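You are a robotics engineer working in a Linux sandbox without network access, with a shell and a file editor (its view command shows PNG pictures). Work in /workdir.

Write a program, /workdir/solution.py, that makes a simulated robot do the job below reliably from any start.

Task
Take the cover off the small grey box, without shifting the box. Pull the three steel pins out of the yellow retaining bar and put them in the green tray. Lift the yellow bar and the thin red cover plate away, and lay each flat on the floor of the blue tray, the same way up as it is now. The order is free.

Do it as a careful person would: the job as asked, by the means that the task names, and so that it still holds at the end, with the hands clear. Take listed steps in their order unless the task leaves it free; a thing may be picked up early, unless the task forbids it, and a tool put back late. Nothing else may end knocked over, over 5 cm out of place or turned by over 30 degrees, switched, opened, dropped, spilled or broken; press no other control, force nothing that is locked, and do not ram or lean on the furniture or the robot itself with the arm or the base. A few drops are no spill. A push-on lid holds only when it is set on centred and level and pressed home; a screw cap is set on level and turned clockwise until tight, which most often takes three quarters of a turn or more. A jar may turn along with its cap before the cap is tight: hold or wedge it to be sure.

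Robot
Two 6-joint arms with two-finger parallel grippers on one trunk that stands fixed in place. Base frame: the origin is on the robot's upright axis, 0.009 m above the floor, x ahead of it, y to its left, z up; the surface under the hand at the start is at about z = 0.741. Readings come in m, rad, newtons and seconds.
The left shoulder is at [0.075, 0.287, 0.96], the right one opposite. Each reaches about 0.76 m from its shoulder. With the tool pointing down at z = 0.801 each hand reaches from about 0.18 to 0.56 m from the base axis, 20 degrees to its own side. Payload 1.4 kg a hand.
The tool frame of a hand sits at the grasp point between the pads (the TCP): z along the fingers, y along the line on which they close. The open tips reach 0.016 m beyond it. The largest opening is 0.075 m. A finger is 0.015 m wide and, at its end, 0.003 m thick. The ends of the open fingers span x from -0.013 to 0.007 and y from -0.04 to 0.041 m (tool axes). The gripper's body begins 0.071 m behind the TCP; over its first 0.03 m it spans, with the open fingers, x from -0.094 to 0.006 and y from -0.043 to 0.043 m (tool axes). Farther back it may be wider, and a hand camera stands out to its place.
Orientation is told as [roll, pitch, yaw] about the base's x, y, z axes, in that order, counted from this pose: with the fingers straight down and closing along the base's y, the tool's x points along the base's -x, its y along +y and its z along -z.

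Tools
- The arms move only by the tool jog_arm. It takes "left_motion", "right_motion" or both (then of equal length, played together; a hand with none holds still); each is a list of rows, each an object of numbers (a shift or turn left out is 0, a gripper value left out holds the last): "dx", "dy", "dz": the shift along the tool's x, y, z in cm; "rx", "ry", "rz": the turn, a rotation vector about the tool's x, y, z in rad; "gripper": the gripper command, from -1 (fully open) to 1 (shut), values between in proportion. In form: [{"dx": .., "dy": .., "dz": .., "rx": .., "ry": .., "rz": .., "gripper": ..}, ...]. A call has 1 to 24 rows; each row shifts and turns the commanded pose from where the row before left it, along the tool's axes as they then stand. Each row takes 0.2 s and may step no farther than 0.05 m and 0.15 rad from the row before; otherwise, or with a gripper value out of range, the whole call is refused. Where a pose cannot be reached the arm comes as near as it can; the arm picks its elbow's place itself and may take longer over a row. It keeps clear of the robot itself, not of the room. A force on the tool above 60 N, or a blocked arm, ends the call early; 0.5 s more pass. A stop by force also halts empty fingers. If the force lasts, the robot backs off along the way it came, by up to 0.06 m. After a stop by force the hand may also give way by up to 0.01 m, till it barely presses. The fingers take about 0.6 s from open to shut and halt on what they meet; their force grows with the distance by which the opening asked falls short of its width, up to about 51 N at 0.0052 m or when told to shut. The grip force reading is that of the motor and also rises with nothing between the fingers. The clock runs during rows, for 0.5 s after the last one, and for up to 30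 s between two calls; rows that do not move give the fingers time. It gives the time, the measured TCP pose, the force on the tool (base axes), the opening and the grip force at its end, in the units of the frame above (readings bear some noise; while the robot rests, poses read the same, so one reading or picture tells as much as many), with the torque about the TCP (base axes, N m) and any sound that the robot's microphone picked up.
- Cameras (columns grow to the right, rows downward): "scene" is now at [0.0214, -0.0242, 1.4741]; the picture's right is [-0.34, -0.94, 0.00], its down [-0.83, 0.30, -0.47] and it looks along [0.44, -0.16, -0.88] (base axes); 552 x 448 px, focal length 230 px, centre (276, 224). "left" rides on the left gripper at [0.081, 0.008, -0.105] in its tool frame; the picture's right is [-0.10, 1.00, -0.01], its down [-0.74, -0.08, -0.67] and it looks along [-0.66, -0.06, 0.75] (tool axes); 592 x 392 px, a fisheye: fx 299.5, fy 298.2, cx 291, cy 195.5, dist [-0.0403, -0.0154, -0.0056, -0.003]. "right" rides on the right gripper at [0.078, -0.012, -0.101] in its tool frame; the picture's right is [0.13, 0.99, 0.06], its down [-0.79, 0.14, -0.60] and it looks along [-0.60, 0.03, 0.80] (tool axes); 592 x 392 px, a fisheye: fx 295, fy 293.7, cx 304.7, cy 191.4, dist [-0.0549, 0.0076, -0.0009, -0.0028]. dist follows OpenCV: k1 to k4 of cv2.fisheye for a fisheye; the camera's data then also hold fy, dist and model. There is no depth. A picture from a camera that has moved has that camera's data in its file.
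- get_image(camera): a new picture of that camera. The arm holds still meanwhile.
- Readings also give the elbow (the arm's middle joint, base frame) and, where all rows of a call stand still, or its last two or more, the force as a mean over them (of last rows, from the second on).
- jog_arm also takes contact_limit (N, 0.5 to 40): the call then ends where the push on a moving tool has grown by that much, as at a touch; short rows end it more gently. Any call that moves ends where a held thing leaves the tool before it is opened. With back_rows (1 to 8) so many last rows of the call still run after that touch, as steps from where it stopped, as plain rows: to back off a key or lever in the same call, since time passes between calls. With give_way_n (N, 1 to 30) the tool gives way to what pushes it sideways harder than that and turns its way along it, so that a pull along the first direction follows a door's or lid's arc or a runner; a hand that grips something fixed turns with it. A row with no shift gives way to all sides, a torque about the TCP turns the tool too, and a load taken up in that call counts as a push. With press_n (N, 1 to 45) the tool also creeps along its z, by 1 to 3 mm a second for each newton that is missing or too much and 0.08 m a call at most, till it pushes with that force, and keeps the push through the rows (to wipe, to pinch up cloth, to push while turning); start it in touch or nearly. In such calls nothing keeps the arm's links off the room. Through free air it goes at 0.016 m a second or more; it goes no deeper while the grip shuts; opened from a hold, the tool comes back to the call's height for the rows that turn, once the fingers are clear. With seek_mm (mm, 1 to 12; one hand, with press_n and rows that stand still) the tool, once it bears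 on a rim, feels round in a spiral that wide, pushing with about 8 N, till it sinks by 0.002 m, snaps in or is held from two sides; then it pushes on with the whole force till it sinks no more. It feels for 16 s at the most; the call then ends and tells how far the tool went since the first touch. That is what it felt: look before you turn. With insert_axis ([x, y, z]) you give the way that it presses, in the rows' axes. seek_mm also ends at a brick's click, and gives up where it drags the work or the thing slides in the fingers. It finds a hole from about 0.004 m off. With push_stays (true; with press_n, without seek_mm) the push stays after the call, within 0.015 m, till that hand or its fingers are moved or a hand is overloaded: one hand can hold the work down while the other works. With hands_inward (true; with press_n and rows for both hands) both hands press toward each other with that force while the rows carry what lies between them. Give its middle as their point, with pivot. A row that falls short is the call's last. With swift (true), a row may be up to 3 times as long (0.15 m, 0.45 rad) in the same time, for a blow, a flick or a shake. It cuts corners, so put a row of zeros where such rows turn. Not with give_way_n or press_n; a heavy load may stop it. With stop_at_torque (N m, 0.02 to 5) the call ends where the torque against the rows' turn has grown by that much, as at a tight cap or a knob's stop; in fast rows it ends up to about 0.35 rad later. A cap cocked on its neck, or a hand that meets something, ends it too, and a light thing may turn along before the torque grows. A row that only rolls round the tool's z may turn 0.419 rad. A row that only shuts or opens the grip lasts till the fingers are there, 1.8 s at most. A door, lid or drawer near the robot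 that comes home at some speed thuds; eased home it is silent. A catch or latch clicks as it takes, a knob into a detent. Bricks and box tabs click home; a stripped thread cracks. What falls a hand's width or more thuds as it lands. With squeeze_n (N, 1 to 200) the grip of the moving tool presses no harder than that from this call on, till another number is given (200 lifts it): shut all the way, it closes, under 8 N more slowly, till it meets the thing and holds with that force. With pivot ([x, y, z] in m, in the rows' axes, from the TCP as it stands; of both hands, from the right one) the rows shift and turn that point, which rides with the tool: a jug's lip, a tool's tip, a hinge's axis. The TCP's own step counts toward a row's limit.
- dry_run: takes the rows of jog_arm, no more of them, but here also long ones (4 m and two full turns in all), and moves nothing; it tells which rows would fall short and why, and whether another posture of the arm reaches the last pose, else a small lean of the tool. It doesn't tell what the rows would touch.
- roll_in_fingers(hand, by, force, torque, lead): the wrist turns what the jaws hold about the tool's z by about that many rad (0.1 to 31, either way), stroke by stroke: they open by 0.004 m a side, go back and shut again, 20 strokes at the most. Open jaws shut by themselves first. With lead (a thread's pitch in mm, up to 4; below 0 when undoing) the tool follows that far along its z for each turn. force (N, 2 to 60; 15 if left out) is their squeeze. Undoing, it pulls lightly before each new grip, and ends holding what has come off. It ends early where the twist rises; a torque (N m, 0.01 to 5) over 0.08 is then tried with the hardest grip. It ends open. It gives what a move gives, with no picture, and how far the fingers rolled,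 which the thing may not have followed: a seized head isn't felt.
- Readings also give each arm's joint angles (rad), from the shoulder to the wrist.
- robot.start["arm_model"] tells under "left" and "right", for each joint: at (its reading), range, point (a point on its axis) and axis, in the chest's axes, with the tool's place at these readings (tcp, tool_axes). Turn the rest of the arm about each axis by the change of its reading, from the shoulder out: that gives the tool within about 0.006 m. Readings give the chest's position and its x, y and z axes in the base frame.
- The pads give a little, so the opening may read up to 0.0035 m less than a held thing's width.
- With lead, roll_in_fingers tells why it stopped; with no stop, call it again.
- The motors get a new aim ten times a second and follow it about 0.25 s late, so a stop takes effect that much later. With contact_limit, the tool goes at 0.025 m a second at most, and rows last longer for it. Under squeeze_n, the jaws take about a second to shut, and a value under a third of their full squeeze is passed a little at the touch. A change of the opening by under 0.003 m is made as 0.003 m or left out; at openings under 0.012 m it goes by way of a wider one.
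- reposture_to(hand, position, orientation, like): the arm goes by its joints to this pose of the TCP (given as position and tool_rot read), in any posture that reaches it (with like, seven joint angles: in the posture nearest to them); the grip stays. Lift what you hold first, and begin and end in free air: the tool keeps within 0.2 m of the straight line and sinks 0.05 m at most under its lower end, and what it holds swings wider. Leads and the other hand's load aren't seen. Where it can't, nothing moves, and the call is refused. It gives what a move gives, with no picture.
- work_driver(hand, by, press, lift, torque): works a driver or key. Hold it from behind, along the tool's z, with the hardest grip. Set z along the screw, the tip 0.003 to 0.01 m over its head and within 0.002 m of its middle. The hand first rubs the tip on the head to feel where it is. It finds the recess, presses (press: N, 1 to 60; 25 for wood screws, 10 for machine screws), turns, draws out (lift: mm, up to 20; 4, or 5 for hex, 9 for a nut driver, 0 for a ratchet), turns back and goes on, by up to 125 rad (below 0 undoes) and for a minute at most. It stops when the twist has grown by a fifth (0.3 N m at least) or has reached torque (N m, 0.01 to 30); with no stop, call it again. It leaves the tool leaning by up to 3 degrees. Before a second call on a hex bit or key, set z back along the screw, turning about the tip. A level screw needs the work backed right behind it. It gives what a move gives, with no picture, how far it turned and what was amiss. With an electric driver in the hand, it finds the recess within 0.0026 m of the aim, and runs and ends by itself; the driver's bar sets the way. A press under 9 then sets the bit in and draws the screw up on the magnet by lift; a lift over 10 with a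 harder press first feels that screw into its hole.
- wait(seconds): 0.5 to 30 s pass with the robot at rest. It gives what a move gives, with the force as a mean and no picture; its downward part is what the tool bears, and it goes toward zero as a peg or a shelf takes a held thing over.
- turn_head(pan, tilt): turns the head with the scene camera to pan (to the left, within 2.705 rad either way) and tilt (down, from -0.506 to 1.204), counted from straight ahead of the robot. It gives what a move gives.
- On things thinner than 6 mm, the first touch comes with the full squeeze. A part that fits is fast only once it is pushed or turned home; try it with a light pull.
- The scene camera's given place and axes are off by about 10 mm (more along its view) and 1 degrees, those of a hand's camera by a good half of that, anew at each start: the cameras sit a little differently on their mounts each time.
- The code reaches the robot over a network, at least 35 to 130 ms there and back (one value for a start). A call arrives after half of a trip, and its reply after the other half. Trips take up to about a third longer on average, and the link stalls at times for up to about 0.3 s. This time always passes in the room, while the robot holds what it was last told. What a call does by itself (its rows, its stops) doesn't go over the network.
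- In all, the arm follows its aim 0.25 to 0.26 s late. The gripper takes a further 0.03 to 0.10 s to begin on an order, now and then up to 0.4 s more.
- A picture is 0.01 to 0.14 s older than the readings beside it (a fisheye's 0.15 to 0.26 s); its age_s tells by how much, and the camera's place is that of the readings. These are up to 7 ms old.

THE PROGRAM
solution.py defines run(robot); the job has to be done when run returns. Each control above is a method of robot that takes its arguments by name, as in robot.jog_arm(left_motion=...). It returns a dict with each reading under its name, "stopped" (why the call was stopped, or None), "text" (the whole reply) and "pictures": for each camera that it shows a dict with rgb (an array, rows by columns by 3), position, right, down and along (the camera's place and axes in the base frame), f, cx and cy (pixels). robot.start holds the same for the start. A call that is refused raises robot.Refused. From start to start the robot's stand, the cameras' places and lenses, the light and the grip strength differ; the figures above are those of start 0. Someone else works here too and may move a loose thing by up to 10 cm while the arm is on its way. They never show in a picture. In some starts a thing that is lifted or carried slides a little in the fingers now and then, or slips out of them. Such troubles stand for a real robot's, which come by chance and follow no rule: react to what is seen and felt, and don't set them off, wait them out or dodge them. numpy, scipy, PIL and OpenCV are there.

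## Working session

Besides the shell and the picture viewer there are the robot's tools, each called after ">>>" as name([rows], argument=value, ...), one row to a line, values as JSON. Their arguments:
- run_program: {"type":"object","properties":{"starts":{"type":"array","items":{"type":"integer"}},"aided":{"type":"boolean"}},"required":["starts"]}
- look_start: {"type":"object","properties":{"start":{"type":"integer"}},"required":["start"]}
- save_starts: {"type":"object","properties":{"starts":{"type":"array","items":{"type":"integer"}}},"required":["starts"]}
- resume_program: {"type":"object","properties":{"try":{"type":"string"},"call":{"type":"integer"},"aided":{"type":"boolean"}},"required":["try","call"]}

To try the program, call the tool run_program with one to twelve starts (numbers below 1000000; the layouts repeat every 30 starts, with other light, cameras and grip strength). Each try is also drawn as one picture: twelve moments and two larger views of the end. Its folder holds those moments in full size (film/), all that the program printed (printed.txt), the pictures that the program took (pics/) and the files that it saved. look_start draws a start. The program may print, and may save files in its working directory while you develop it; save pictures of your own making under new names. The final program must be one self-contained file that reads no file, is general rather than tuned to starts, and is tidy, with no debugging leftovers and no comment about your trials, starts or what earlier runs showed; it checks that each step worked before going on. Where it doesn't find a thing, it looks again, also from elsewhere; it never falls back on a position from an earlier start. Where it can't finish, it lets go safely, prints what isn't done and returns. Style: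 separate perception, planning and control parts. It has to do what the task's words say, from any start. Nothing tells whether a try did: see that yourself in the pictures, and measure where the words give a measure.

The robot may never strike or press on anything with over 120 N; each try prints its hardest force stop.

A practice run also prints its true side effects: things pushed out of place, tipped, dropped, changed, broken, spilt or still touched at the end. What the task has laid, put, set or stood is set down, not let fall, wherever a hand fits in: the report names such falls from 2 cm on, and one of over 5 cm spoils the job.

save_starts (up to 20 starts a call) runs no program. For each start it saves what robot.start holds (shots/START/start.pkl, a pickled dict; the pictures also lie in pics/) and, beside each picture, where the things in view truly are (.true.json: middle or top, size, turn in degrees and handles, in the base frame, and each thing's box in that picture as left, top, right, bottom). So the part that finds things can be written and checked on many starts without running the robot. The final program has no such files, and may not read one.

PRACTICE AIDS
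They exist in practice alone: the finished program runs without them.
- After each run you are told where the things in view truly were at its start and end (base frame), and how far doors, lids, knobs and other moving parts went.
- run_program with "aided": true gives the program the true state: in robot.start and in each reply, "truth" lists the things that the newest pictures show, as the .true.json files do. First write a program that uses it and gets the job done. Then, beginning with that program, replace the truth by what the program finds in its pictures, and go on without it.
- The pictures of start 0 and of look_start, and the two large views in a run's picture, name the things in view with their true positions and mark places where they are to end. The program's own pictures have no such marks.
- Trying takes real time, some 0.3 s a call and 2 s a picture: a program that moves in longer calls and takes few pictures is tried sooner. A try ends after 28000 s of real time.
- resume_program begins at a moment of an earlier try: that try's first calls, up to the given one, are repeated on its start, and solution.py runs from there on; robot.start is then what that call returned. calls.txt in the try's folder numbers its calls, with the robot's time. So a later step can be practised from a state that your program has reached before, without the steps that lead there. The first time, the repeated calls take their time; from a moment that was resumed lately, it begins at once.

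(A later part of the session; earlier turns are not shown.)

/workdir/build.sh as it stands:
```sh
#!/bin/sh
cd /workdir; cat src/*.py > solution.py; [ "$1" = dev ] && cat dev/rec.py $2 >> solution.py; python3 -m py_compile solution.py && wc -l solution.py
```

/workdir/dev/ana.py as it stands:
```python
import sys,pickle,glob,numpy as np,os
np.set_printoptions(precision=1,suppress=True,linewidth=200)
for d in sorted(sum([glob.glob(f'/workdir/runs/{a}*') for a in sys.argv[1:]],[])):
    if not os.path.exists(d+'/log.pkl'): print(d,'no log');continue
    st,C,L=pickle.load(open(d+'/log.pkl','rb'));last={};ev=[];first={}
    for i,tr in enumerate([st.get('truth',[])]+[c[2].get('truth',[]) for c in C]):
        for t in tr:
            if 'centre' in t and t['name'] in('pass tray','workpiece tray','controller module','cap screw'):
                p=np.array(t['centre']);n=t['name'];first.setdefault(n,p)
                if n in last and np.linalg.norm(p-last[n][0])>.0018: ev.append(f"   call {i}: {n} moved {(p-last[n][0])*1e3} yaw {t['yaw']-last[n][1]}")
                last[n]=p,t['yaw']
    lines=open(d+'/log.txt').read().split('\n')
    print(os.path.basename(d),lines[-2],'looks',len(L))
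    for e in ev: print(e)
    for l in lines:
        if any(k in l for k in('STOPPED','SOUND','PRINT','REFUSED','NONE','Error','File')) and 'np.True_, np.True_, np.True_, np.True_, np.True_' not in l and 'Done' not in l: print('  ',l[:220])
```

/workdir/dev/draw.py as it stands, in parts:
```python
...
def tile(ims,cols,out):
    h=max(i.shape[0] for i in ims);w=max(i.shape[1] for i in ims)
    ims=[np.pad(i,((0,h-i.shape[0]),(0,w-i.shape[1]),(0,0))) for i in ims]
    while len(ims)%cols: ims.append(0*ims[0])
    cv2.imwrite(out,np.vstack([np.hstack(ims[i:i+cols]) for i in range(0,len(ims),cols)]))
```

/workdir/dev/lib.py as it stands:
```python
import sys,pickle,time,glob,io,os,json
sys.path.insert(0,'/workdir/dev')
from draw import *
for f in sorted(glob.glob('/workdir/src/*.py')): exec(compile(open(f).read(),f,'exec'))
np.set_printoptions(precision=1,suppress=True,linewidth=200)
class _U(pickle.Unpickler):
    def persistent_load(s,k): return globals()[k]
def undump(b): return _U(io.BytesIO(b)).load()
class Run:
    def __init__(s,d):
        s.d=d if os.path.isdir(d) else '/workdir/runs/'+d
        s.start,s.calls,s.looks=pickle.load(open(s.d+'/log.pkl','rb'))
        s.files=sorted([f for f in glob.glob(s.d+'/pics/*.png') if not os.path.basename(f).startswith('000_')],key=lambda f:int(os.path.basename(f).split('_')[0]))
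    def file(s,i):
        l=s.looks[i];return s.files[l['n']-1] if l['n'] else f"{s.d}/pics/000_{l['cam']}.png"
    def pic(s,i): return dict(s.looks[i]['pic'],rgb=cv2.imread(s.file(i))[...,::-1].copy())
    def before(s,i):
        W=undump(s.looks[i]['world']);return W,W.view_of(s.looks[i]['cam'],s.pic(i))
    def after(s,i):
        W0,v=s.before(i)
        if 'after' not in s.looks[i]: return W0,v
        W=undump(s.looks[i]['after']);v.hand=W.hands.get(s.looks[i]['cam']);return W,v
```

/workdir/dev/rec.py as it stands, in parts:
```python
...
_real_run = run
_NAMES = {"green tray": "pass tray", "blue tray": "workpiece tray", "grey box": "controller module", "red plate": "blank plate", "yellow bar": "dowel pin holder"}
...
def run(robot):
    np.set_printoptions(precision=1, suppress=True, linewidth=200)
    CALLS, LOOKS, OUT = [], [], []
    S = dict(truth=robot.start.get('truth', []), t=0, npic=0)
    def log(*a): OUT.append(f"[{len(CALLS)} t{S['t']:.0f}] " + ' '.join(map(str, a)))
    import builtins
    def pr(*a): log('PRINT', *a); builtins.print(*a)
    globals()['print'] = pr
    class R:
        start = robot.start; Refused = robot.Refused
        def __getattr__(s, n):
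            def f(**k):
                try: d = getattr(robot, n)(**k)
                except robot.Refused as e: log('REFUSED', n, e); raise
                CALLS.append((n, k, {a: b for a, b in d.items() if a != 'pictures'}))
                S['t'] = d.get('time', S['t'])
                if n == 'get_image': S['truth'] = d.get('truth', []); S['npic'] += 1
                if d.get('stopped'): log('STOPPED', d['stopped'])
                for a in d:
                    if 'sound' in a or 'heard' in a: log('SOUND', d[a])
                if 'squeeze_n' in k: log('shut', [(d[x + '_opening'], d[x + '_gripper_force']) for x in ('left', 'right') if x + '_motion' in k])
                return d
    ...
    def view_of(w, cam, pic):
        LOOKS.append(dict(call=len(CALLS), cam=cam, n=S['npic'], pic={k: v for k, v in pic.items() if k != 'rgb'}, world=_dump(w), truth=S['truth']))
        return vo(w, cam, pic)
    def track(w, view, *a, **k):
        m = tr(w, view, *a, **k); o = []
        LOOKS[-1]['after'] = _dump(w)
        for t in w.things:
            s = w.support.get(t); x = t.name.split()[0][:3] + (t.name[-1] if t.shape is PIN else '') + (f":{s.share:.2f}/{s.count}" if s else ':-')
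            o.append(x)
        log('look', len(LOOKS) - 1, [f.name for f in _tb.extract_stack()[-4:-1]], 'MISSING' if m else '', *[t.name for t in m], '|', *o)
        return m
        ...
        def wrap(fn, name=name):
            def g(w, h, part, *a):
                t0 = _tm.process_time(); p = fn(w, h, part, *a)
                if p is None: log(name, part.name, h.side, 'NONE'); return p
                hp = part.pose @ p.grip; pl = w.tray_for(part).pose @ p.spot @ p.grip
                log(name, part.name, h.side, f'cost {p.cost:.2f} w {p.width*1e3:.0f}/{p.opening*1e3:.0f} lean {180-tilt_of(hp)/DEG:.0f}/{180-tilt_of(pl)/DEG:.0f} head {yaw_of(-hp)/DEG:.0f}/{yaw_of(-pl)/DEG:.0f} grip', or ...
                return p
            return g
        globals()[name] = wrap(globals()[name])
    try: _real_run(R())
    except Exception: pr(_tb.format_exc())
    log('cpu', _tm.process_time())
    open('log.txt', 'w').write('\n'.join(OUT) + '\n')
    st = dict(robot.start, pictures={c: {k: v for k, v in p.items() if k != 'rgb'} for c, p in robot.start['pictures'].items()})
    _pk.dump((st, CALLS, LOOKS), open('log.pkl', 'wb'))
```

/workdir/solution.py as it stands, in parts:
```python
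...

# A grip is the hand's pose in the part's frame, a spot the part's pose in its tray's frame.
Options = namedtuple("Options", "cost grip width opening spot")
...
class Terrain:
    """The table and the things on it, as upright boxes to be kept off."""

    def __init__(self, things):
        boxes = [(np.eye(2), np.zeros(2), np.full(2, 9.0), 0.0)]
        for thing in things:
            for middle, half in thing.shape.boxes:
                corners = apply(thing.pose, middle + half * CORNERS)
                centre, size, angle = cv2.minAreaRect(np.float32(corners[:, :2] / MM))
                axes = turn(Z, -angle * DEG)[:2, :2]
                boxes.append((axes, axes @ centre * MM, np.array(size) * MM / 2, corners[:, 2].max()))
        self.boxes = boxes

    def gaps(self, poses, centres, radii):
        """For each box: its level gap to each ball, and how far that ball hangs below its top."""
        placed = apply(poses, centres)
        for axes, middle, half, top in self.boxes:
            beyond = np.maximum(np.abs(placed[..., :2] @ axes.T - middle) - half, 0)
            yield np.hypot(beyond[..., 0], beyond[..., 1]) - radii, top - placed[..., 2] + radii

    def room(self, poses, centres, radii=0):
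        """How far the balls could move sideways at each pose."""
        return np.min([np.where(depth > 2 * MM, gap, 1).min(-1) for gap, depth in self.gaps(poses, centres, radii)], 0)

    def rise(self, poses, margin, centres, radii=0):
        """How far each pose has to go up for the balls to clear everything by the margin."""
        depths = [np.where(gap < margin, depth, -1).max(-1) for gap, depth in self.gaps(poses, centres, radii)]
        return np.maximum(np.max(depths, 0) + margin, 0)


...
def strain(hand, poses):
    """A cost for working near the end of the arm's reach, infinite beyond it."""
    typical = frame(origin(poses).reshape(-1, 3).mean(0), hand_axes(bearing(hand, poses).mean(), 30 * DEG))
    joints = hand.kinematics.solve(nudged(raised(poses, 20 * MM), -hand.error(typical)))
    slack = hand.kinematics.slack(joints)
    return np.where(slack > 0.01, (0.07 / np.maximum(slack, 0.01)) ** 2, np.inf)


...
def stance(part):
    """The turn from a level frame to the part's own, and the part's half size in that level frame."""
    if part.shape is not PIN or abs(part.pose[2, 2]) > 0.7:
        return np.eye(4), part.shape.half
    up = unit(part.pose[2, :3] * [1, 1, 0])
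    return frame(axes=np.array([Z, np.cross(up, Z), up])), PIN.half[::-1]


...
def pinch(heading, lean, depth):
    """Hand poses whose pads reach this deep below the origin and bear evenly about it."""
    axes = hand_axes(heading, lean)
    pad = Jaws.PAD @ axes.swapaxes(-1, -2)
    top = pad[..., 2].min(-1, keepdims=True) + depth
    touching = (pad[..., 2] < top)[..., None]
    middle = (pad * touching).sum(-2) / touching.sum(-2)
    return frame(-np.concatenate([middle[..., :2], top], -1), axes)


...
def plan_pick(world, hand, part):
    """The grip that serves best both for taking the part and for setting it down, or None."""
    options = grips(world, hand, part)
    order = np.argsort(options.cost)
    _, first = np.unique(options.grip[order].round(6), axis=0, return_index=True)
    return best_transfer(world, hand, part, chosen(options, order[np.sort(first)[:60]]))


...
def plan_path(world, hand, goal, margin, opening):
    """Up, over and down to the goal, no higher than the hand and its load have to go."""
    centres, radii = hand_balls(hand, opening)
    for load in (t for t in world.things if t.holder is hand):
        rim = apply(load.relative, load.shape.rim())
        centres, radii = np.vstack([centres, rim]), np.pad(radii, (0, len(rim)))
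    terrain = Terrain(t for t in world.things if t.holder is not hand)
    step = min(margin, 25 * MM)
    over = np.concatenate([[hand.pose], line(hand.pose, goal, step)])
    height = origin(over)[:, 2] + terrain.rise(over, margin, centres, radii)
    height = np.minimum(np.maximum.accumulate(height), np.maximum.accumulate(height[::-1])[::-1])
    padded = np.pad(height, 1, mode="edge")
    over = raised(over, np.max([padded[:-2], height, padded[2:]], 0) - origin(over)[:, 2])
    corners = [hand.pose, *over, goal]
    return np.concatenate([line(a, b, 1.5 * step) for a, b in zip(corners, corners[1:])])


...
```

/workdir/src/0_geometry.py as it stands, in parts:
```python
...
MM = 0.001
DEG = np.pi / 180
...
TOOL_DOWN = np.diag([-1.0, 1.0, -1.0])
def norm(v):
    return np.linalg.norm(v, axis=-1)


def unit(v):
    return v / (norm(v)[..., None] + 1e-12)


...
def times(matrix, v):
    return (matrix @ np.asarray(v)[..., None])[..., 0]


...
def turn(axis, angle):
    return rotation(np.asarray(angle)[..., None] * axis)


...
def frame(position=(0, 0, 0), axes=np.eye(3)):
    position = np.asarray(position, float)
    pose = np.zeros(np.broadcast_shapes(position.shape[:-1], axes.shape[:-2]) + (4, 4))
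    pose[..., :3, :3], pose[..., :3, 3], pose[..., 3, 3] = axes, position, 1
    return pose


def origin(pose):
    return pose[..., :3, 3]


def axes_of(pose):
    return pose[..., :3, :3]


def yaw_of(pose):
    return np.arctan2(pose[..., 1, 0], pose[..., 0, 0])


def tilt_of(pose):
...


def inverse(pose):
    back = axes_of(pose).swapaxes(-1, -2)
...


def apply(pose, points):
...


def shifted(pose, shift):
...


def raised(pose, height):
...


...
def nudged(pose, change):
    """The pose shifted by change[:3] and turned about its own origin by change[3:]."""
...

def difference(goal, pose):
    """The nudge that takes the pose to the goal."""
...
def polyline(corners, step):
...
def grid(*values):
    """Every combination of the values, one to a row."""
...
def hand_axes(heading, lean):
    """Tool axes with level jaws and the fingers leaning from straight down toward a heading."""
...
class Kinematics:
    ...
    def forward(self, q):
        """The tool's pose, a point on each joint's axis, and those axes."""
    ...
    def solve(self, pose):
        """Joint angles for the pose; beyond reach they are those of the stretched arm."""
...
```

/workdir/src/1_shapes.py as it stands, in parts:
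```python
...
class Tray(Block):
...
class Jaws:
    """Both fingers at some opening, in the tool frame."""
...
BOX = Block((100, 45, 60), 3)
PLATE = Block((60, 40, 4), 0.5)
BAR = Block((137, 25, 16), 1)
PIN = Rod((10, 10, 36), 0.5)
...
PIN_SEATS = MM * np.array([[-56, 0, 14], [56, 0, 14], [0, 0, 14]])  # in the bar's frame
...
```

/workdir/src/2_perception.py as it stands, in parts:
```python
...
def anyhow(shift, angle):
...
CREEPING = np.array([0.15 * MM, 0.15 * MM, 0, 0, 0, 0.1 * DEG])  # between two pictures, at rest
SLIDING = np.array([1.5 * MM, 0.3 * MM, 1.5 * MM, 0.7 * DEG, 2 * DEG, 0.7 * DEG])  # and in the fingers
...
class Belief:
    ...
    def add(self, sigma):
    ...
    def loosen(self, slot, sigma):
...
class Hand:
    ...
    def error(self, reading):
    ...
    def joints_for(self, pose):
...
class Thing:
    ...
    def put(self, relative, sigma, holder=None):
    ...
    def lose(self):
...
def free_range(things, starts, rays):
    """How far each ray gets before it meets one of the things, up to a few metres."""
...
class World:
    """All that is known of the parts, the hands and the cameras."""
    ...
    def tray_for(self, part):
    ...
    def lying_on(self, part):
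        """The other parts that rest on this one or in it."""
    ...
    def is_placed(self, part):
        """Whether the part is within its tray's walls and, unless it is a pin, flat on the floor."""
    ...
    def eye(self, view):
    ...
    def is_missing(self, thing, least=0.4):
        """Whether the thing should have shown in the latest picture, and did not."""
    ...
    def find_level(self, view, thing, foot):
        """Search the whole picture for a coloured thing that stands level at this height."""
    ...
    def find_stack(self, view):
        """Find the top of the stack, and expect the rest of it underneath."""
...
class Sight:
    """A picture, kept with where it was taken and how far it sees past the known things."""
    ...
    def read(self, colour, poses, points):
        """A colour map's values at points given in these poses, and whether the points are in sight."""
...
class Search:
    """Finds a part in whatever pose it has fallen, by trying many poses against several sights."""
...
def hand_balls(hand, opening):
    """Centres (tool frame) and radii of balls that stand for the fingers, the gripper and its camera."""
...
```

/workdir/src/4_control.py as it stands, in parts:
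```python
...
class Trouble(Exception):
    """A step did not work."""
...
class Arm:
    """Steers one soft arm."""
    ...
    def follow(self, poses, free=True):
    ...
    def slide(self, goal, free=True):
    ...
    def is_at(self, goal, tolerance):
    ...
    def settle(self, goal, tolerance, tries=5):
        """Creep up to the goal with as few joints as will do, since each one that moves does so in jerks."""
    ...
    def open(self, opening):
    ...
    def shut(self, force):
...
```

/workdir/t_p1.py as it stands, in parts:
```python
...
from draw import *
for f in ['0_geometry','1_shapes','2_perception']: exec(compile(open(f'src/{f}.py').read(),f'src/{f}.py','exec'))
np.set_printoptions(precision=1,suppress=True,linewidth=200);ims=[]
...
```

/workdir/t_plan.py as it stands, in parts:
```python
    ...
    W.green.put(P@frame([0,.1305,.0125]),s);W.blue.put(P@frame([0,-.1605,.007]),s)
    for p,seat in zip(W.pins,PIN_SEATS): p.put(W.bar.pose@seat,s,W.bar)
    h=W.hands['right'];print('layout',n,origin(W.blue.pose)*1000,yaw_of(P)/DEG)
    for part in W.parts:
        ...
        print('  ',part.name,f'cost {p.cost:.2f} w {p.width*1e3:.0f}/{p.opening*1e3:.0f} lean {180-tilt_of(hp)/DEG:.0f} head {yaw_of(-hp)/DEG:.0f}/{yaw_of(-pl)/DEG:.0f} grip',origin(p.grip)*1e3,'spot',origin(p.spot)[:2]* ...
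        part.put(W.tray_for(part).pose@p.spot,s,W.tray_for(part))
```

```bash
cd /workdir && cat > dev/ed.py <<'E'
def sub(f,a,b):
    s=open(f).read();assert s.count(a)==1,(f,a,s.count(a));open(f,'w').write(s.replace(a,b))
def between(f,a,b,new):
    s=open(f).read();i=s.index(a);j=s.index(b,i) if b else len(s);open(f,'w').write(s[:i]+new+s[j:])
G,S,P,L,C,T=['/workdir/src/'+n+'.py' for n in('0_geometry','1_shapes','2_perception','3_planning','4_control','5_task')]
E
cat > src/3_planning.py <<'E'
# --------------------------------------------------------------------------
# Planning
# --------------------------------------------------------------------------

RELEASE_PLAY = 7 * MM  # how much wider than a part the jaws open to let it go
SAFE_HEIGHT = 120 * MM  # above everything that takes part in the job
CORNERS = grid(*[(-1, 1)] * 3)

# A grip is the hand's pose in the part's frame, a spot the part's resting pose in its tray's frame,
# and a tilt the pose, relative to the spot, in which the part touches down.
Options = namedtuple("Options", "cost grip width opening spot tilt", defaults=(None, None))


def chosen(options, index):
    return Options(*(column[index] for column in options if column is not None))


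class Terrain:
    """The table and the things on it, as upright boxes to be kept off."""

    def __init__(self, things):
        self.boxes = [(np.eye(2), np.zeros(2), np.full(2, 9.0), 0.0)]
        for thing in things:
            for middle, half in thing.shape.boxes:
                corners = apply(thing.pose, middle + half * CORNERS)
                centre, size, angle = cv2.minAreaRect(np.float32(corners[:, :2] / MM))
                axes = turn(Z, -angle * DEG)[:2, :2]
                self.boxes.append((axes, axes @ centre * MM, np.array(size) * MM / 2, corners[:, 2].max()))

    def gaps(self, poses, centres, radii):
        """For each box: its level gap to each ball, and how far that ball hangs below its top."""
        placed = apply(poses, centres)
        for axes, middle, half, top in self.boxes:
            beyond = np.maximum(np.abs(placed[..., :2] @ axes.T - middle) - half, 0)
            yield np.hypot(beyond[..., 0], beyond[..., 1]) - radii, top - placed[..., 2] + radii

    def room(self, poses, centres, radii=0):
        """How far the balls could move sideways at each pose."""
        return np.min([np.where(depth > 2 * MM, gap, 1).min(-1) for gap, depth in self.gaps(poses, centres, radii)], 0)

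    def rise(self, poses, margin, centres, radii=0):
        """How far each pose has to go up (or may go down) for the balls to clear everything by the margin."""
        depths = [np.where(gap < margin, depth, -1).max(-1) for gap, depth in self.gaps(poses, centres, radii)]
        return np.max(depths, 0) + margin


def crowding(room):
    return np.where(room > MM, np.polyval([1, 1.5, 0], 4 * MM / np.maximum(room, MM)), np.inf)


def bearing(hand, poses):
    away = origin(poses) - hand.kinematics.shoulder
    return np.arctan2(away[..., 1], away[..., 0])


def strain(hand, poses):
    """A cost for working near the end of the arm's reach, infinite beyond it."""
    typical = frame(origin(poses).reshape(-1, 3).mean(0), hand_axes(bearing(hand, poses).mean(), 30 * DEG))
    joints = hand.kinematics.solve(nudged(raised(poses, 20 * MM), -hand.error(typical)))
    slack = hand.kinematics.slack(joints)
    return np.where(slack > 0.01, (0.07 / np.maximum(slack, 0.01)) ** 2, np.inf)


def quarter_turns(part):
    """By how many quarter turns a fallen bar has rolled over."""
    return round(np.arctan2(*part.pose[2, 1:3]) / (np.pi / 2)) if part.shape is BAR else 0


def stance(part, set_down=False):
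    """The turn from a level frame to the part's own, and the part's half size in that level frame.

    A bar that has rolled over gets a quarter turn back each time that it is set down.
    """
    turns = quarter_turns(part)
    axes = turn(X, (turns - set_down * np.sign(turns)) * np.pi / 2)
    if part.shape is PIN and abs(part.pose[2, 2]) < 0.7:
        up = unit(part.pose[2, :3] * (X + Y))
        axes = np.array([Z, np.cross(up, Z), up])
    return frame(axes=axes), part.shape.half[np.abs(axes).argmax(1)]


def grip_depth(part):
    return min(17 * MM, (0.87 if quarter_turns(part) else 1.5) * stance(part)[1][2])


def pinch(heading, lean, depth):
    """Hand poses whose pads reach this deep below the origin and bear evenly about it."""
    axes = hand_axes(heading, lean)
    pad = Jaws.PAD @ axes.swapaxes(-1, -2)
    top = pad[..., 2].min(-1, keepdims=True) + depth
    touching = (pad[..., 2] < top)[..., None]
    middle = (pad * touching).sum(-2) / touching.sum(-2)
    return frame(-np.concatenate([middle[..., :2], top], -1), axes)


def backed(pose, distance):
    """The hand's pose moved as nearly upward as it can be without a finger pushing what is between them."""
    closing = axes_of(pose)[:, 1]
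    return shifted(pose, distance * unit(Z - closing * closing[2]))


def grips(world, hand, part):
    """The best ways in which the hand can take the part from where it is."""
    own, half = stance(part)
    standing, slope = half[2] == PIN.half[2], round(tilt_of(part.pose @ inverse(own)) / (5 * DEG))
    headings = np.arange(0, 360, 15 if standing else 90) * DEG
    offsets = [0] if standing else np.linspace(-0.85, 0.85, 11) * half[0]
    heading, lean, offset = grid(headings, np.arange(-slope, 10 + slope) * 5 * DEG, offsets).T
    poses = shifted(pinch(heading, lean, grip_depth(part)), offset[:, None] * (turn(Z, heading) @ X) + half[2] * Z)
    length, width = 2 * np.where(np.abs(np.sin(heading))[:, None] > 0.7, half[1::-1], half[:2]).T
    grip = inverse(own) @ poses
    cost = strain(hand, part.pose @ grip) + ((np.pi - tilt_of(part.pose @ grip)) / (35 * DEG)) ** 2
    cost += np.where(np.abs(offset) < 0.43 * length, (offset / (0.25 * half[0])) ** 2, np.inf)
    centres, radii = hand_balls(hand, 0)
    cost[(norm(np.maximum(np.abs(apply(poses, centres)) - half, 0)) < radii).any(1)] = np.inf

    terrain = Terrain(set(world.things) - {part, *world.lying_on(part)})
    openings = np.minimum(width + MM * np.array([[20], [8]]), Jaws.WIDEST)
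    rooms = openings - width
    for opening in np.unique(openings):
        room = terrain.room(part.pose @ grip, *hand_balls(hand, opening))
        rooms = np.where(openings == opening, np.minimum(rooms, room), rooms)
    cost += crowding(rooms.max(0))
    options = Options(cost, grip, width, rooms.argmax(0).choose(openings))
    return chosen(options, np.argsort(cost)[:min(60, np.isfinite(cost).sum())])


def free_spots(tray, terrain, part):
    """The poses in which the part fits on the tray's floor, and what their tightness costs."""
    own, half = stance(part, set_down=True)
    step, yaw_step = {PIN: (8 * MM, 30), BAR: (3 * MM, 5), PLATE: (6 * MM, 15)}[part.shape]
    across = [np.arange(-(inside // step), inside / step) * step for inside in tray.shape.inside]
    places = grid(*across, [half[2] + Tray.FLOOR - tray.shape.half[2]], np.arange(0, 360, yaw_step) * DEG)
    spots = frame(places[:, :3], turn(Z, places[:, 3]))
    spots = spots[(np.abs(apply(spots, half * CORNERS)[..., :2]) < tray.shape.inside - 2 * MM).all((1, 2))] @ own
    cost = crowding(terrain.room(tray.pose @ spots, part.shape.rim()))
    return spots[np.isfinite(cost)], cost[np.isfinite(cost)]


def tilts_for(part, grip, angle):
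    """The part tipped up on a lower edge: about the jaws' line, or so that a bar that has rolled topples back."""
    own, half = stance(part, set_down=True)
    axis = np.tile(X, (len(grip), 1)) if quarter_turns(part) else axes_of(own @ grip)[..., 1]
    axes = turn(axis, angle)
    lowest = -np.sign(axes[:, 2]) * half
    return inverse(own) @ frame(lowest - times(axes, lowest), axes) @ own


def transfers(world, hand, part, options, angle=0.0):
    """For each free spot in the part's tray, the best of these grips to set it down with; the best first."""
    tray, terrain = world.tray_for(part), Terrain(set(world.things) - {part})
    spots, cost = free_spots(tray, terrain, part)
    if not len(spots) or not len(options.cost):
        return chosen(options, slice(0))
    tilts = tilts_for(part, options.grip, angle)
    poses = (tray.pose @ spots)[:, None] @ (tilts @ options.grip)
    costs = options.cost + strain(hand, poses)
    best = costs.argmin(1)
    poses, options = poses[np.arange(len(best)), best], chosen(options, best)
    cost += costs.min(1) + (norm(difference(tray.pose @ spots, part.pose)[:, 3:]) / 2.5) ** 2
    for width in np.unique(options.width):
        these = np.isfinite(cost) & (options.width == width)
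        cost[these] += crowding(terrain.room(poses[these], *hand_balls(hand, width + RELEASE_PLAY)))
    return chosen(options._replace(cost=cost, spot=spots, tilt=tilts[best]), np.argsort(cost)[:np.isfinite(cost).sum()])


def cost_for_plate(world, hand, bar_spots):
    """For each spot of the bar, the cost of the best transfer that it leaves for the plate."""
    if not world.plate.known or world.is_placed(world.plate):
        return 0
    later = transfers(world, hand, world.plate, grips(world, hand, world.plate))
    if not len(later.cost):
        return 0
    later = chosen(later, np.unique(np.geomspace(1, len(later.cost), 600).astype(int)) - 1)
    fingers = apply(later.grip, (later.width[:, None, None] / 2 + 9 * MM) * np.array([Y, -Y]) + 10 * MM * Z)
    taken = np.concatenate([apply(later.spot, fingers), apply(later.spot, (PLATE.half * CORNERS)[::2])], 1)
    gaps = (norm(np.maximum(np.abs(apply(inverse(spot), taken)) - BAR.half, 0)[..., :2]).min(1) for spot in bar_spots)
    return np.minimum([np.min(later.cost + crowding(gap)) for gap in gaps], 100)


def best_transfer(world, hand, part, options):
    """The cheapest transfer, or None; the part touches down level unless that will not do."""
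    turns, best = quarter_turns(part), None
    angles = [{1: 40, 2: 25}[abs(turns)] * np.sign(turns)] if turns else [0, 5, -5, 12, -12, 25, -25, 40, -40]
    for angle in angles:
        if best and best.cost < 2 * abs(angle):
            break
        found = transfers(world, hand, part, options, angle * DEG)
        if len(found.cost):
            cost = found.cost + 2 * abs(angle) + (cost_for_plate(world, hand, found.spot) if part is world.bar else 0)
            if not best or cost.min() < best.cost:
                best = chosen(found._replace(cost=cost), cost.argmin())
    return best


def plan_pick(world, hand, part):
    """The grip that serves best both for taking the part and for setting it down, or None."""
    return best_transfer(world, hand, part, grips(world, hand, part))


def plan_place(world, hand, part, width):
    """The best spot for a part as it now sits in the fingers, or None."""
    widths = np.array([width])
    return best_transfer(world, hand, part, Options(np.zeros(1), inverse(part.relative)[None], widths, widths))


def needed_rise(world, hand, poses, margin):
    """How far each pose has to go up (or may go down) for the hand and its load to keep the margin."""
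    centres, radii = hand_balls(hand, hand.opening)
    if world.load and world.load.holder is hand:
        rim = apply(world.load.relative, world.load.shape.rim())
        centres, radii = np.vstack([centres, rim]), np.pad(radii, (0, len(rim)))
    return Terrain(set(world.things) - {world.load}).rise(poses, margin, centres, radii)


def plan_path(world, hand, goal, margin, via=()):
    """Up, over and down to the goal, no higher than the hand and its load have to go."""
    corners = [hand.pose, *via, goal]
    ends = hand.kinematics.solve(np.array(corners[-2:]))
    if np.ptp(ends[:, -1]) > 2.5:  # the wrist cannot turn the short way round
        halfway = hand.kinematics.forward(ends.mean(0))[0]
        corners.insert(-1, frame(origin(corners[-2] + goal) / 2, axes_of(halfway)))
    step = min(margin, 25 * MM)
    over = polyline(corners, step)
    if world.load:
        over[:, 2, 3] = np.minimum(over[:, 2, 3], goal[2, 3])
    over = np.concatenate([[hand.pose], over])
    height = origin(over)[:, 2] + np.maximum(needed_rise(world, hand, over, margin), 0)
    height = np.minimum(np.maximum.accumulate(height), np.maximum.accumulate(height[::-1])[::-1])
    padded = np.pad(height, 1, mode="edge")
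    over[:, 2, 3] = np.max([padded[:-2], height, padded[2:]], 0)
    return polyline([hand.pose, *over, goal], 1.5 * step)


def plan_carry(world, hand, goal):
    """A low path for the load.  Flat parts leave the box lengthwise: off its side, one that slipped would flip."""
    load, box, margin = world.load, world.box, 12 * MM
    paths = [plan_path(world, hand, goal, margin)]
    if load.shape is not PIN and free_range([box], origin(load.pose), -Z) < 1:
        along, across = axes_of(box.pose).T[:2]
        along = along * np.sign(along @ (hand.kinematics.shoulder - origin(box.pose)))
        overlap = BOX.half[0] - ((apply(load.pose, load.shape.rim()) - origin(box.pose)) @ along).min()
        for gap in MM * np.array([15, 30, 45]):
            beyond = shifted(hand.pose, (overlap + gap) * along)
            past = shifted(beyond, 0.5 * across * (across @ origin(goal - beyond)))
            paths.append(plan_path(world, hand, goal, margin, [beyond, past]))

    def cost(path):
        steps, heights = norm(np.diff(origin(path), axis=0)), origin(path[1:] - goal)[:, 2]
        return steps @ (heights + 20 * MM) + (hand.kinematics.slack(hand.joints_for(path)).min() < -0.02)

    return min(paths, key=lambda path: cost(path) + 0.5 * (path is paths[0]))


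def plan_vantage(world, hand, target, distance, aside):
    """A pose from which the hand's camera sees the target past the fingertips and the box, or None."""
    heading, lean, ahead = grid(np.arange(-75, 76, 15), np.arange(0, 41, 5), [24, 32, 42]).T * DEG
    axes = hand_axes(bearing(hand, frame(target)) + heading, lean)
    poses = frame(target - times(axes, origin(hand.mount) + distance * turn(-Y, ahead) @ Z), axes)
    rise = np.maximum(needed_rise(world, hand, poses, 30 * MM), SAFE_HEIGHT - origin(poses)[:, 2]).clip(0)
    poses = raised(poses, rise)
    hidden = free_range([world.box] * world.box.known, target, unit(origin(poses @ hand.mount) - target)) < 1
    cost = strain(hand, poses) + ((heading - aside) ** 2 + lean ** 2 + ahead ** 2) / 0.25 + rise / 0.03 + 5 * hidden
    return poses[cost.argmin()] if np.isfinite(cost.min()) else None


def places_to_search(world, part):
    """Where a lost part was last and, unless that was down in its tray, places round about."""
    last, tray = origin(part.last_pose), world.tray_for(part)
    if free_range([tray], last, -Z) < PIN.half[2] + 4 * MM:
        return [origin(tray.pose)]
    return last * (X + Y) + np.vstack([np.zeros(3), 0.12 * turn(Z, np.arange(4) * np.pi / 2) @ Y])


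E
cat > src/5_task.py <<'E'
# --------------------------------------------------------------------------
# The job
# --------------------------------------------------------------------------

SQUEEZE = {PIN: 20, BAR: 25, PLATE: 15}
HEAD_POSES = ((0, 0.95), (-0.4, 0.9), (0.4, 0.9), (0, 0.7))
MOST_TRIES = 12  # to find or to take any one part
MOST_TROUBLES = 30


class Job:
    def __init__(self, robot):
        self.robot, self.world = robot, World(robot.start)
        self.arms = [Arm(robot, self.world.hands[side]) for side in ("right", "left")]  # the working one first
        for side in self.world.hands:
            self.world.view_of(side, robot.start["pictures"][side])
        self.tries = Counter()
        self.load_width = 0.0
        self.doubted, self.confirmed = set(), set()

    @property
    def arm(self):
        return self.arms[0]

    @property
    def hand(self):
        return self.arm.hand

    # Moving

    def park(self, arm):
        goal = frame([0.27, 0.38 * np.sign(arm.kinematics.shoulder[1]), 0.21], TOOL_DOWN)
        if norm(origin(arm.hand.pose - goal)) > 0.05:
            arm.follow(plan_path(self.world, arm.hand, goal, 40 * MM))

    def travel(self, goal, margin):
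        self.arm.follow(plan_path(self.world, self.hand, goal, margin))

    def withdraw(self):
        """Open a little, draw the fingers off whatever they were round, and open wide."""
        self.arm.open(self.hand.opening + MM + RELEASE_PLAY)
        clear = backed(self.hand.pose, 18 * MM)
        self.arm.follow(polyline([self.hand.pose, clear, raised(clear, (12 + 35 * abs(clear[2, 1])) * MM)], 5 * MM))
        self.arm.open(Jaws.WIDEST)

    # Looking

    def view(self, camera):
        return self.world.view_of(camera, self.robot.get_image(camera=camera)["pictures"][camera])

    def look(self, needed=None):
        """Update the world from the hand's camera, and make sure of the load and of a thing that is needed next."""
        if self.load_is_gone():
            raise Trouble(f"the {self.world.load.name} has left the fingers")
        view = self.view(self.hand.side)
        self.world.track(view)
        if self.world.is_missing(needed) and needed not in self.confirmed:
            self.doubted.add(needed)
            raise Trouble(f"the {needed.name} does not show where it was")
        return view

    def look_at(self, target, distance, aside=0.0):
        vantage = plan_vantage(self.world, self.hand, target, distance, aside)
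        if vantage is not None:
            self.travel(vantage, 30 * MM)
        return self.look()

    def views_of_table(self):
        for arm in self.arms:
            self.park(arm)
        for pan, tilt in HEAD_POSES:
            self.robot.turn_head(pan=pan, tilt=tilt)
            yield self.view("scene")
        for y in (-0.15, 0, 0.15):
            yield self.look_at(np.array([0.5, y, 0]), 0.35)

    def survey(self):
        """Find the trays and the stack, then look at them closely, which also calibrates the hand."""
        world = self.world
        sought = [world.green, world.blue, *(world.stack if len(world.stack) > 1 else [])]
        for thing in sought:
            thing.lose()
        for view in self.views_of_table():
            for tray in (world.green, world.blue):
                if not tray.known:
                    world.find_level(view, tray, 0)
            if not world.stack[0].known:
                world.find_stack(view)
            world.track(view)
            if all(thing.known for thing in sought):
                return self.calibrate()
        raise Trouble("not found: " + ", ".join(thing.name for thing in sought if not thing.known))

    def calibrate(self):
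        top, tray = self.world.stack[0], self.world.blue
        for thing, distance, aside in ((top, 0.27, 0), (tray, 0.25, -0.3), (top, 0.2, -0.6)):
            self.look_at(origin(thing.pose), distance, aside)

    def confirm(self, things):
        """Look at things from up to three sides; those that never show count as lost."""
        unseen = set(things)
        for aside in (0, 0.7, -0.7):
            self.look_at(np.mean([origin(thing.pose) for thing in unseen], 0), 0.22, aside)
            self.confirmed |= set(filter(self.world.is_seen, unseen))
            unseen -= self.confirmed
            if not unseen:
                return
        for thing in unseen:
            thing.lose()

    def search(self, part):
        """Look for a lost part from three sides, first from afar and then closely."""
        self.tries[part] += 1
        for place in places_to_search(self.world, part):
            for distance, enough in ((0.25, 0.65), (0.2, 1)):
                sights = [Sight(self.world, self.look_at(place, distance, aside), part) for aside in (0.7, 0, -0.7)]
                pose, sigma, sureness = Search(self.world, part, sights).locate(place)
                if sureness < enough:
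                    break
                place = origin(pose)
            else:
                part.put(pose, sigma)
                self.confirmed.add(part)
                return
        self.tries[part] += MOST_TRIES // 2
        raise Trouble(f"not found: {part.name}")

    # Handling

    def load_is_gone(self):
        return self.world.load and self.hand.opening < min(self.load_width - 5 * MM, 0.8 * self.load_width)

    def take(self, part):
        """Pick the part up; failing a plan, change hands, or else make room by laying the bar down anew."""
        world = self.world
        self.tries[part] += 1
        if plan := plan_pick(world, self.hand, part):
            self.pick(part, plan)
        elif plan_pick(world, self.arms[1].hand, part):
            self.park(self.arm)
            self.arms.reverse()
            self.calibrate()
        elif part is world.plate and self.tries[part] < 3 and (plan := plan_pick(world, self.hand, world.bar)):
            self.pick(world.bar, plan)
        else:
            self.tries[part] += MOST_TRIES // 3
            part.lose()
            raise Trouble(f"no hand can get the {part.name} to its tray")

    def approach(self, part, plan):
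        arm, hover = self.arm, 12 * MM + grip_depth(part)
        tolerance = MM * np.array([1.5, 1.5, 0.6 if part.shape is PLATE else 1.5])
        arm.open(plan.opening)
        self.travel(backed(part.pose @ plan.grip, hover), 15 * MM)
        self.world.belief.loosen(part.slot, 5 * CREEPING)
        self.look(part)
        arm.settle(backed(part.pose @ plan.grip, hover), MM * np.array([3, 3, 6]))
        arm.slide(backed(part.pose @ plan.grip, MM))
        for _ in range(6):
            self.look(part)
            if arm.is_at(part.pose @ plan.grip, 1.25 * tolerance):
                return
            arm.settle(part.pose @ plan.grip, tolerance)
        raise Trouble(f"the fingers did not get round the {part.name}")

    def pick(self, part, plan):
        arm, hand, world = self.arm, self.hand, self.world
        self.approach(part, plan)
        self.confirmed, self.doubted = set(), {part}
        world.stack = [thing for thing in world.stack if thing is not part]
        arm.shut(SQUEEZE[part.shape])
        world.belief.loosen(part.slot, 5 * CREEPING)
        self.look()
        shallow = origin(hand.pose - part.pose @ plan.grip)[2] > 0.45 * grip_depth(part)
        if shallow or not -4 * MM < hand.opening - plan.width < 1.5 * MM:
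            raise Trouble(f"the fingers have no good hold on the {part.name}")
        held = inverse(hand.pose) @ part.pose
        arm.slide(raised(hand.pose, 22 * MM if part.shape is PIN else 10 * MM))
        part.put(held, SLIDING / 2, hand)
        self.doubted, self.load_width = set(), plan.width
        self.look()

    def place(self, part):
        arm, hand, world, tray = self.arm, self.hand, self.world, self.world.tray_for(part)
        plan = plan_place(world, hand, part, self.load_width)
        if plan is None:
            self.put_down()
            raise Trouble(f"there is no way to set the {part.name} down as it is held")

        def goal(height):
            return raised(tray.pose @ plan.spot @ plan.tilt @ inverse(part.relative), height)

        hover = 2 * tray.shape.half[2] + 8 * MM
        arm.follow(plan_carry(world, hand, goal(hover)))
        self.look(tray)
        arm.settle(goal(hover - 3 * MM), MM * np.array([2, 2, 6]))
        arm.slide(goal(4 * MM))
        self.look(tray)
        arm.slide(goal(-2 * MM), free=False)
        self.look()
        tilted = tilt_of(plan.tilt) > 6 * DEG
        if tilted and abs(hand.pose[2, 1]) < 0.5:  # one end is down; the part pivots between level jaws
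            flat = shifted(goal(0), origin(tray.pose @ (plan.spot - plan.spot @ plan.tilt)))
            part.lose()
            arm.slide(raised(flat, max(0, needed_rise(world, hand, flat, MM))), free=False)
        elif tilted:
            part.lose()
        else:
            part.put(inverse(tray.pose) @ part.pose, anyhow(1.5 * MM, 1.5 * DEG), tray)
        self.confirmed = set()
        self.withdraw()
        self.look()
        if not world.is_placed(part):
            part.lose()

    def put_down(self):
        """Lower the load onto whatever is under it, and let go."""
        with suppress(Trouble):
            drop = MM - needed_rise(self.world, self.hand, self.hand.pose, MM)
            self.arm.slide(raised(self.hand.pose, -drop), free=False)
        self.world.load.lose()
        self.withdraw()

    def back_off(self):
        """After a step has failed: go up and clear, keeping hold of a load that is still there."""
        if self.load_is_gone():
            self.world.load.lose()
        if not self.world.load:
            self.withdraw()
        height = origin(self.hand.pose)[2]
        if height < SAFE_HEIGHT:
            self.arm.slide(raised(self.hand.pose, 10 * MM if self.world.load else SAFE_HEIGHT - height))

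    # The order of things

    def step(self):
        """Do what is most urgent; tells whether there was anything left to do."""
        world = self.world
        parts = [part for part in world.parts if self.tries[part] < MOST_TRIES]
        if not all(thing.known for thing in (world.green, world.blue, *world.stack)):
            self.survey()
        elif doubted := [thing for thing in self.doubted - self.confirmed if thing.known]:
            self.doubted = set()
            self.confirm(doubted)
        elif world.load:
            self.place(world.load)
        elif lost := [part for part in parts if not part.known]:
            self.search(lost[-1])
        elif ready := [part for part in parts if not world.is_placed(part) and not world.lying_on(part)]:
            self.take(ready[0])
        elif unchecked := [part for part in parts if world.is_placed(part) and part not in self.confirmed]:
            self.confirm(part for part in unchecked if world.tray_for(part) is world.tray_for(unchecked[-1]))
        else:
            return False
        return True

    def work(self):
        for _ in range(MOST_TROUBLES):
            try:
                while self.step():
                    pass
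                return
            except (Trouble, self.robot.Refused) as trouble:
                print("Trouble:", trouble)
                with suppress(Trouble):
                    self.back_off()

    def finish(self):
        with suppress(Trouble):
            if self.world.load:
                self.put_down()
        with suppress(Trouble):
            self.park(self.arm)
        left = [part for part in self.world.parts if not self.world.is_placed(part)]
        for part in left:
            print(f"Not done: the {part.name} was not seen lying properly in the {self.world.tray_for(part).name}.")
        if not left:
            print("Done: the pins are in the green tray, and the bar and the plate lie flat in the blue tray.")


def run(robot):
    job = Job(robot)
    try:
        job.work()
    finally:
        job.finish()
E
python3 - <<'E'
import sys;sys.path.insert(0,'dev')
from ed import *
f='dev/rec.py'
sub(f,"m = tr(w, view, *a, **k); o = []","tr(w, view, *a, **k); o = []; m = [t for t in w.things if w.is_missing(t)]")
sub(f,"w.tray_for(part).pose @ p.spot @ p.grip","w.tray_for(part).pose @ p.spot @ p.tilt @ p.grip")
sub(f,"tilt {tilt_of(p.spot)/DEG:.0f}","tilt {tilt_of(p.tilt)/DEG:.0f}")
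sub(f,"    try: _real_run(R())","""    lo, fa = Search.locate, World.fit_all
    def locate(s, near):
        t0 = _tm.process_time(); p, sg, c = lo(s, near)
        log('LOCATE', s.part.name, origin(p) * 1e3, f'yaw {yaw_of(p)/DEG:.0f} tilt {tilt_of(p)/DEG:.0f} sure {c:.1f} cpu {_tm.process_time()-t0:.1f}', [(t['centre'], t['yaw'], t['tilt']) for t in ALL.values() if t['name'] == _NAMES.get(s.part.name)])
        return p, sg, c
    def fit_all(w, view, prior, loosened=None):
        n = fa(w, view, prior, loosened)
        if not loosened: S['n0'] = n
        elif n > S['n0'] + 25: log('SHIFTED', [t.name for t in w.things if t.slot == loosened[0]] or 'hand', round(S['n0']), round(n))
        return n
    Search.locate, World.fit_all = locate, fit_all
    try: _real_run(R())""")
sub(f,"CALLS, LOOKS, OUT = [], [], []","CALLS, LOOKS, OUT, ALL = [], [], [], {}")
sub(f,"                S['t'] = d.get","                ALL.update({t['name']: t for t in d.get('truth', []) if 'centre' in t})\n                S['t'] = d.get")
sub('dev/ana.py',"'NONE',","'NONE','LOCATE','SHIFTED',")
sub('t_plan.py',"    for p,seat in zip(W.pins,PIN_SEATS): p.put(W.bar.pose@seat,s,W.bar)\n","")
sub('t_plan.py',"        part.put(W.tray_for(part).pose@p.spot,s,W.tray_for(part))","""        h.reading=raised(hp,.022 if part.shape is PIN else .01);h.opening=p.width;part.put(inverse(p.grip),s,h);t0=time.time()
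        path=plan_carry(W,h,raised(pl,2*W.tray_for(part).shape.half[2]+.008))
        if part.shape is not PIN: print('      slack',h.kinematics.slack(h.joints_for(path)).min().round(2),len(path),f'{time.time()-t0:.1f}',' '.join('%d,%d,%d'%tuple(x) for x in (origin(inverse(P)@path@part.relative)[::3]-part.shape.half*Z)*1e3))
        part.put(p.spot,s,W.tray_for(part))""")
E
OMP_NUM_THREADS=1 python3 t_plan.py 0 1 2 15 23 3
```

```text
layout 0 [ 574.7 -119.     7. ] 51.0
   pin 1 cost 0.69 w 10/30 lean 0 head 141/141 grip [-0.  -1.9 17. ] spot [-24.   0.] yaw 0 q3 1.49/1.42 cpu 0.2
   pin 2 cost 1.42 w 10/30 lean 25 head 36/36 grip [-2.8  0.8 18.5] spot [32. -8.] yaw 0 q3 1.10/1.49 cpu 0.2
   pin 3 cost 1.45 w 10/30 lean 0 head 141/141 grip [-0.  -1.9 17. ] spot [ 8. 24.] yaw 0 q3 1.08/1.16 cpu 0.2
   yellow bar cost 3.87 w 25/45 lean 20 head 51/11 grip [-2.5  0.  13.4] spot [0. 3.] yaw -40 q3 1.38/0.95 cpu 1.3
      slack 0.15 37 0.0 0,0,75 -33,0,75 -66,0,75 -100,0,75 -133,0,71 -133,-11,26 -133,-44,26 -133,-77,26 -104,-95,26 -76,-112,26 -47,-129,26 -19,-146,26 0,-157,26
   red plate cost 3.61 w 40/60 lean 20 head 51/36 grip [-1.4  0.  16.4] spot [-30. -36.] yaw -15 q3 1.38/0.95 cpu 0.1
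      slack 0.15 32 0.0 0,0,71 -35,0,71 -71,0,71 -95,-3,58 -95,-21,31 -95,-54,31 -95,-87,31 -83,-115,32 -65,-142,32 -47,-169,32 -30,-196,32
layout 1 [673.3 -39.4   7. ] 87.0
   pin 1 cost 0.87 w 10/30 lean 0 head 132/132 grip [-1.3 -1.3 17. ] spot [-24.   0.] yaw 0 q3 0.93/1.65 cpu 0.2
   pin 2 cost 1.64 w 10/30 lean 25 head 42/42 grip [-2.1  2.1 18.5] spot [32.  0.] yaw 0 q3 0.84/1.79 cpu 0.2
   pin 3 cost 1.76 w 10/30 lean 20 head 27/27 grip [-1.3  2.2 18.4] spot [-48.  24.] yaw 0 q3 0.97/2.05 cpu 0.2
   yellow bar cost 7.32 w 25/45 lean 45 head 87/42 grip [-17.    0.   12.3] spot [-6.  0.] yaw -45 q3 1.35/0.79 cpu 1.0
      slack 0.12 37 0.0 0,0,75 -33,0,75 -66,0,75 -100,0,75 -133,0,71 -133,-10,25 -133,-42,25 -133,-74,25 -105,-92,25 -77,-111,25 -50,-130,25 -23,-148,25 -5,-160,25
   red plate cost 8.63 w 40/60 lean 45 head 87/57 grip [-11.5   0.   15.3] spot [36. 30.] yaw -30 q3 1.34/0.62 cpu 0.1
      slack 0.07 31 0.0 0,0,71 -35,0,71 -71,0,71 -94,-3,58 -94,-20,31 -94,-51,31 -74,-72,31 -44,-88,31 -14,-104,31 16,-120,31 35,-130,25
layout 2 [644.1 -70.3   7. ] 49.00000000000001
   pin 1 cost 1.22 w 10/30 lean 20 head 34/34 grip [-2.4  0.7 18.4] spot [-24.   0.] yaw 0 q3 1.06/1.03 cpu 0.2
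   pin 2 cost 2.45 w 10/30 lean 40 head 34/34 grip [-3.6  1.  17.8] spot [32. -8.] yaw 0 q3 0.84/1.26 cpu 0.1
   pin 3 cost 2.21 w 10/30 lean 30 head 34/34 grip [-3.1  0.8 18.4] spot [-48.  24.] yaw 0 q3 0.97/1.53 cpu 0.1
   yellow bar cost 6.10 w 25/45 lean 40 head 49/4 grip [-4.9  0.  12.8] spot [-6.  0.] yaw -45 q3 1.35/0.96 cpu 1.1
      slack 0.16 37 0.0 0,0,76 -33,0,75 -66,0,75 -100,0,75 -133,0,71 -133,-11,26 -133,-44,26 -133,-78,26 -105,-96,26 -78,-113,26 -51,-131,26 -24,-148,26 -5,-160,26
   red plate cost 4.67 w 40/60 lean 45 head 49/49 grip [-6.4  0.  15.3] spot [36. 36.] yaw 0 q3 1.51/0.86 cpu 0.1
      slack 0.13 31 0.0 0,0,72 -35,0,72 -71,0,72 -95,-3,58 -95,-20,32 -94,-51,32 -74,-71,32 -44,-86,32 -14,-100,32 15,-114,32 36,-124,25
layout 15 [668.9 -45.    7. ] 85.0
   pin 1 cost 0.83 w 10/30 lean 0 head 130/130 grip [-1.3 -1.3 17. ] spot [-24.   0.] yaw 0 q3 0.97/1.64 cpu 0.2
   pin 2 cost 1.61 w 10/30 lean 25 head 40/40 grip [-2.1  2.1 18.5] spot [32.  0.] yaw 0 q3 0.86/1.78 cpu 0.2
   pin 3 cost 1.74 w 10/30 lean 20 head 25/25 grip [-1.3  2.2 18.4] spot [-48.  24.] yaw 0 q3 1.00/2.05 cpu 0.2
   yellow bar cost 6.78 w 25/45 lean 45 head 85/40 grip [-5.4  0.  12.3] spot [-6.  0.] yaw -45 q3 1.38/0.74 cpu 1.0
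      slack 0.1 37 0.0 0,0,75 -33,0,75 -66,0,75 -100,0,75 -133,0,71 -133,-11,26 -133,-44,26 -133,-78,26 -105,-96,26 -78,-113,26 -51,-131,26 -24,-148,26 -5,-160,25
   red plate cost 7.59 w 40/60 lean 45 head 85/40 grip [-6.4  0.  15.3] spot [30. 30.] yaw -45 q3 1.39/0.90 cpu 0.1
      slack 0.13 31 0.0 0,0,71 -35,0,71 -71,0,71 -95,-10,65 -94,-41,65 -85,-68,65 -56,-83,65 -27,-99,65 1,-115,65 30,-130,65 29,-130,25
layout 23 [675.9 -33.    7. ] 85.0
   pin 1 cost 1.02 w 10/30 lean 15 head 25/25 grip [-1.1  1.9 18.3] spot [-24.   0.] yaw 0 q3 0.97/1.69 cpu 0.2
   pin 2 cost 1.71 w 10/30 lean 30 head 40/40 grip [-2.3  2.3 18.4] spot [32.  0.] yaw 0 q3 0.97/1.83 cpu 0.1
   pin 3 cost 1.86 w 10/30 lean 25 head 25/25 grip [-1.5  2.5 18.5] spot [-48.  24.] yaw 0 q3 1.09/2.09 cpu 0.2
   yellow bar cost 7.34 w 25/45 lean 45 head 85/40 grip [-17.    0.   12.3] spot [-6.  0.] yaw -45 q3 1.34/0.75 cpu 1.0
      slack 0.11 37 0.0 0,0,75 -33,0,75 -66,0,75 -100,0,75 -133,0,71 -133,-10,25 -133,-42,25 -133,-74,25 -105,-92,25 -77,-111,25 -50,-130,25 -23,-148,25 -6,-160,25
   red plate cost 8.14 w 40/60 lean 45 head 85/40 grip [-6.4  0.  15.3] spot [30. 30.] yaw -45 q3 1.32/0.76 cpu 0.1
      slack 0.09 31 0.0 0,0,71 -35,0,71 -71,0,71 -95,-10,64 -95,-41,64 -85,-68,64 -56,-83,64 -27,-99,64 1,-115,64 29,-130,64 29,-130,25
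layout 3 [ 595.3 -195.1    7. ] 40.99999999999999
   pin 1 cost 0.73 w 10/30 lean 0 head 131/131 grip [-0.  -1.9 17. ] spot [-32.   0.] yaw 0 q3 1.46/1.41 cpu 0.2
   pin 2 cost 1.40 w 10/30 lean 25 head 26/26 grip [-2.8  0.8 18.5] spot [24.  0.] yaw 0 q3 1.05/1.48 cpu 0.2
   pin 3 cost 1.55 w 10/30 lean 0 head 131/101 grip [-0.  -1.9 17. ] spot [-48. -24.] yaw -30 q3 1.03/1.40 cpu 0.2
   yellow bar cost 3.85 w 25/45 lean 20 head 41/1 grip [-2.5  0.  13.4] spot [ 0. -3.] yaw -40 q3 1.35/0.91 cpu 1.3
      slack 0.14 37 0.0 0,0,75 -33,0,75 -66,0,75 -100,0,75 -133,0,71 -133,-11,25 -133,-46,25 -133,-80,25 -104,-98,25 -76,-116,25 -47,-134,25 -19,-151,25 0,-163,25
   red plate cost 3.83 w 40/60 lean 25 head 41/41 grip [-2.3  0.  16.5] spot [36. 36.] yaw 0 q3 1.50/0.94 cpu 0.1
      slack 0.15 31 0.0 0,0,71 -35,0,71 -71,0,71 -95,-3,58 -95,-20,31 -95,-51,31 -74,-71,31 -44,-86,31 -14,-100,31 15,-114,31 35,-124,25
```

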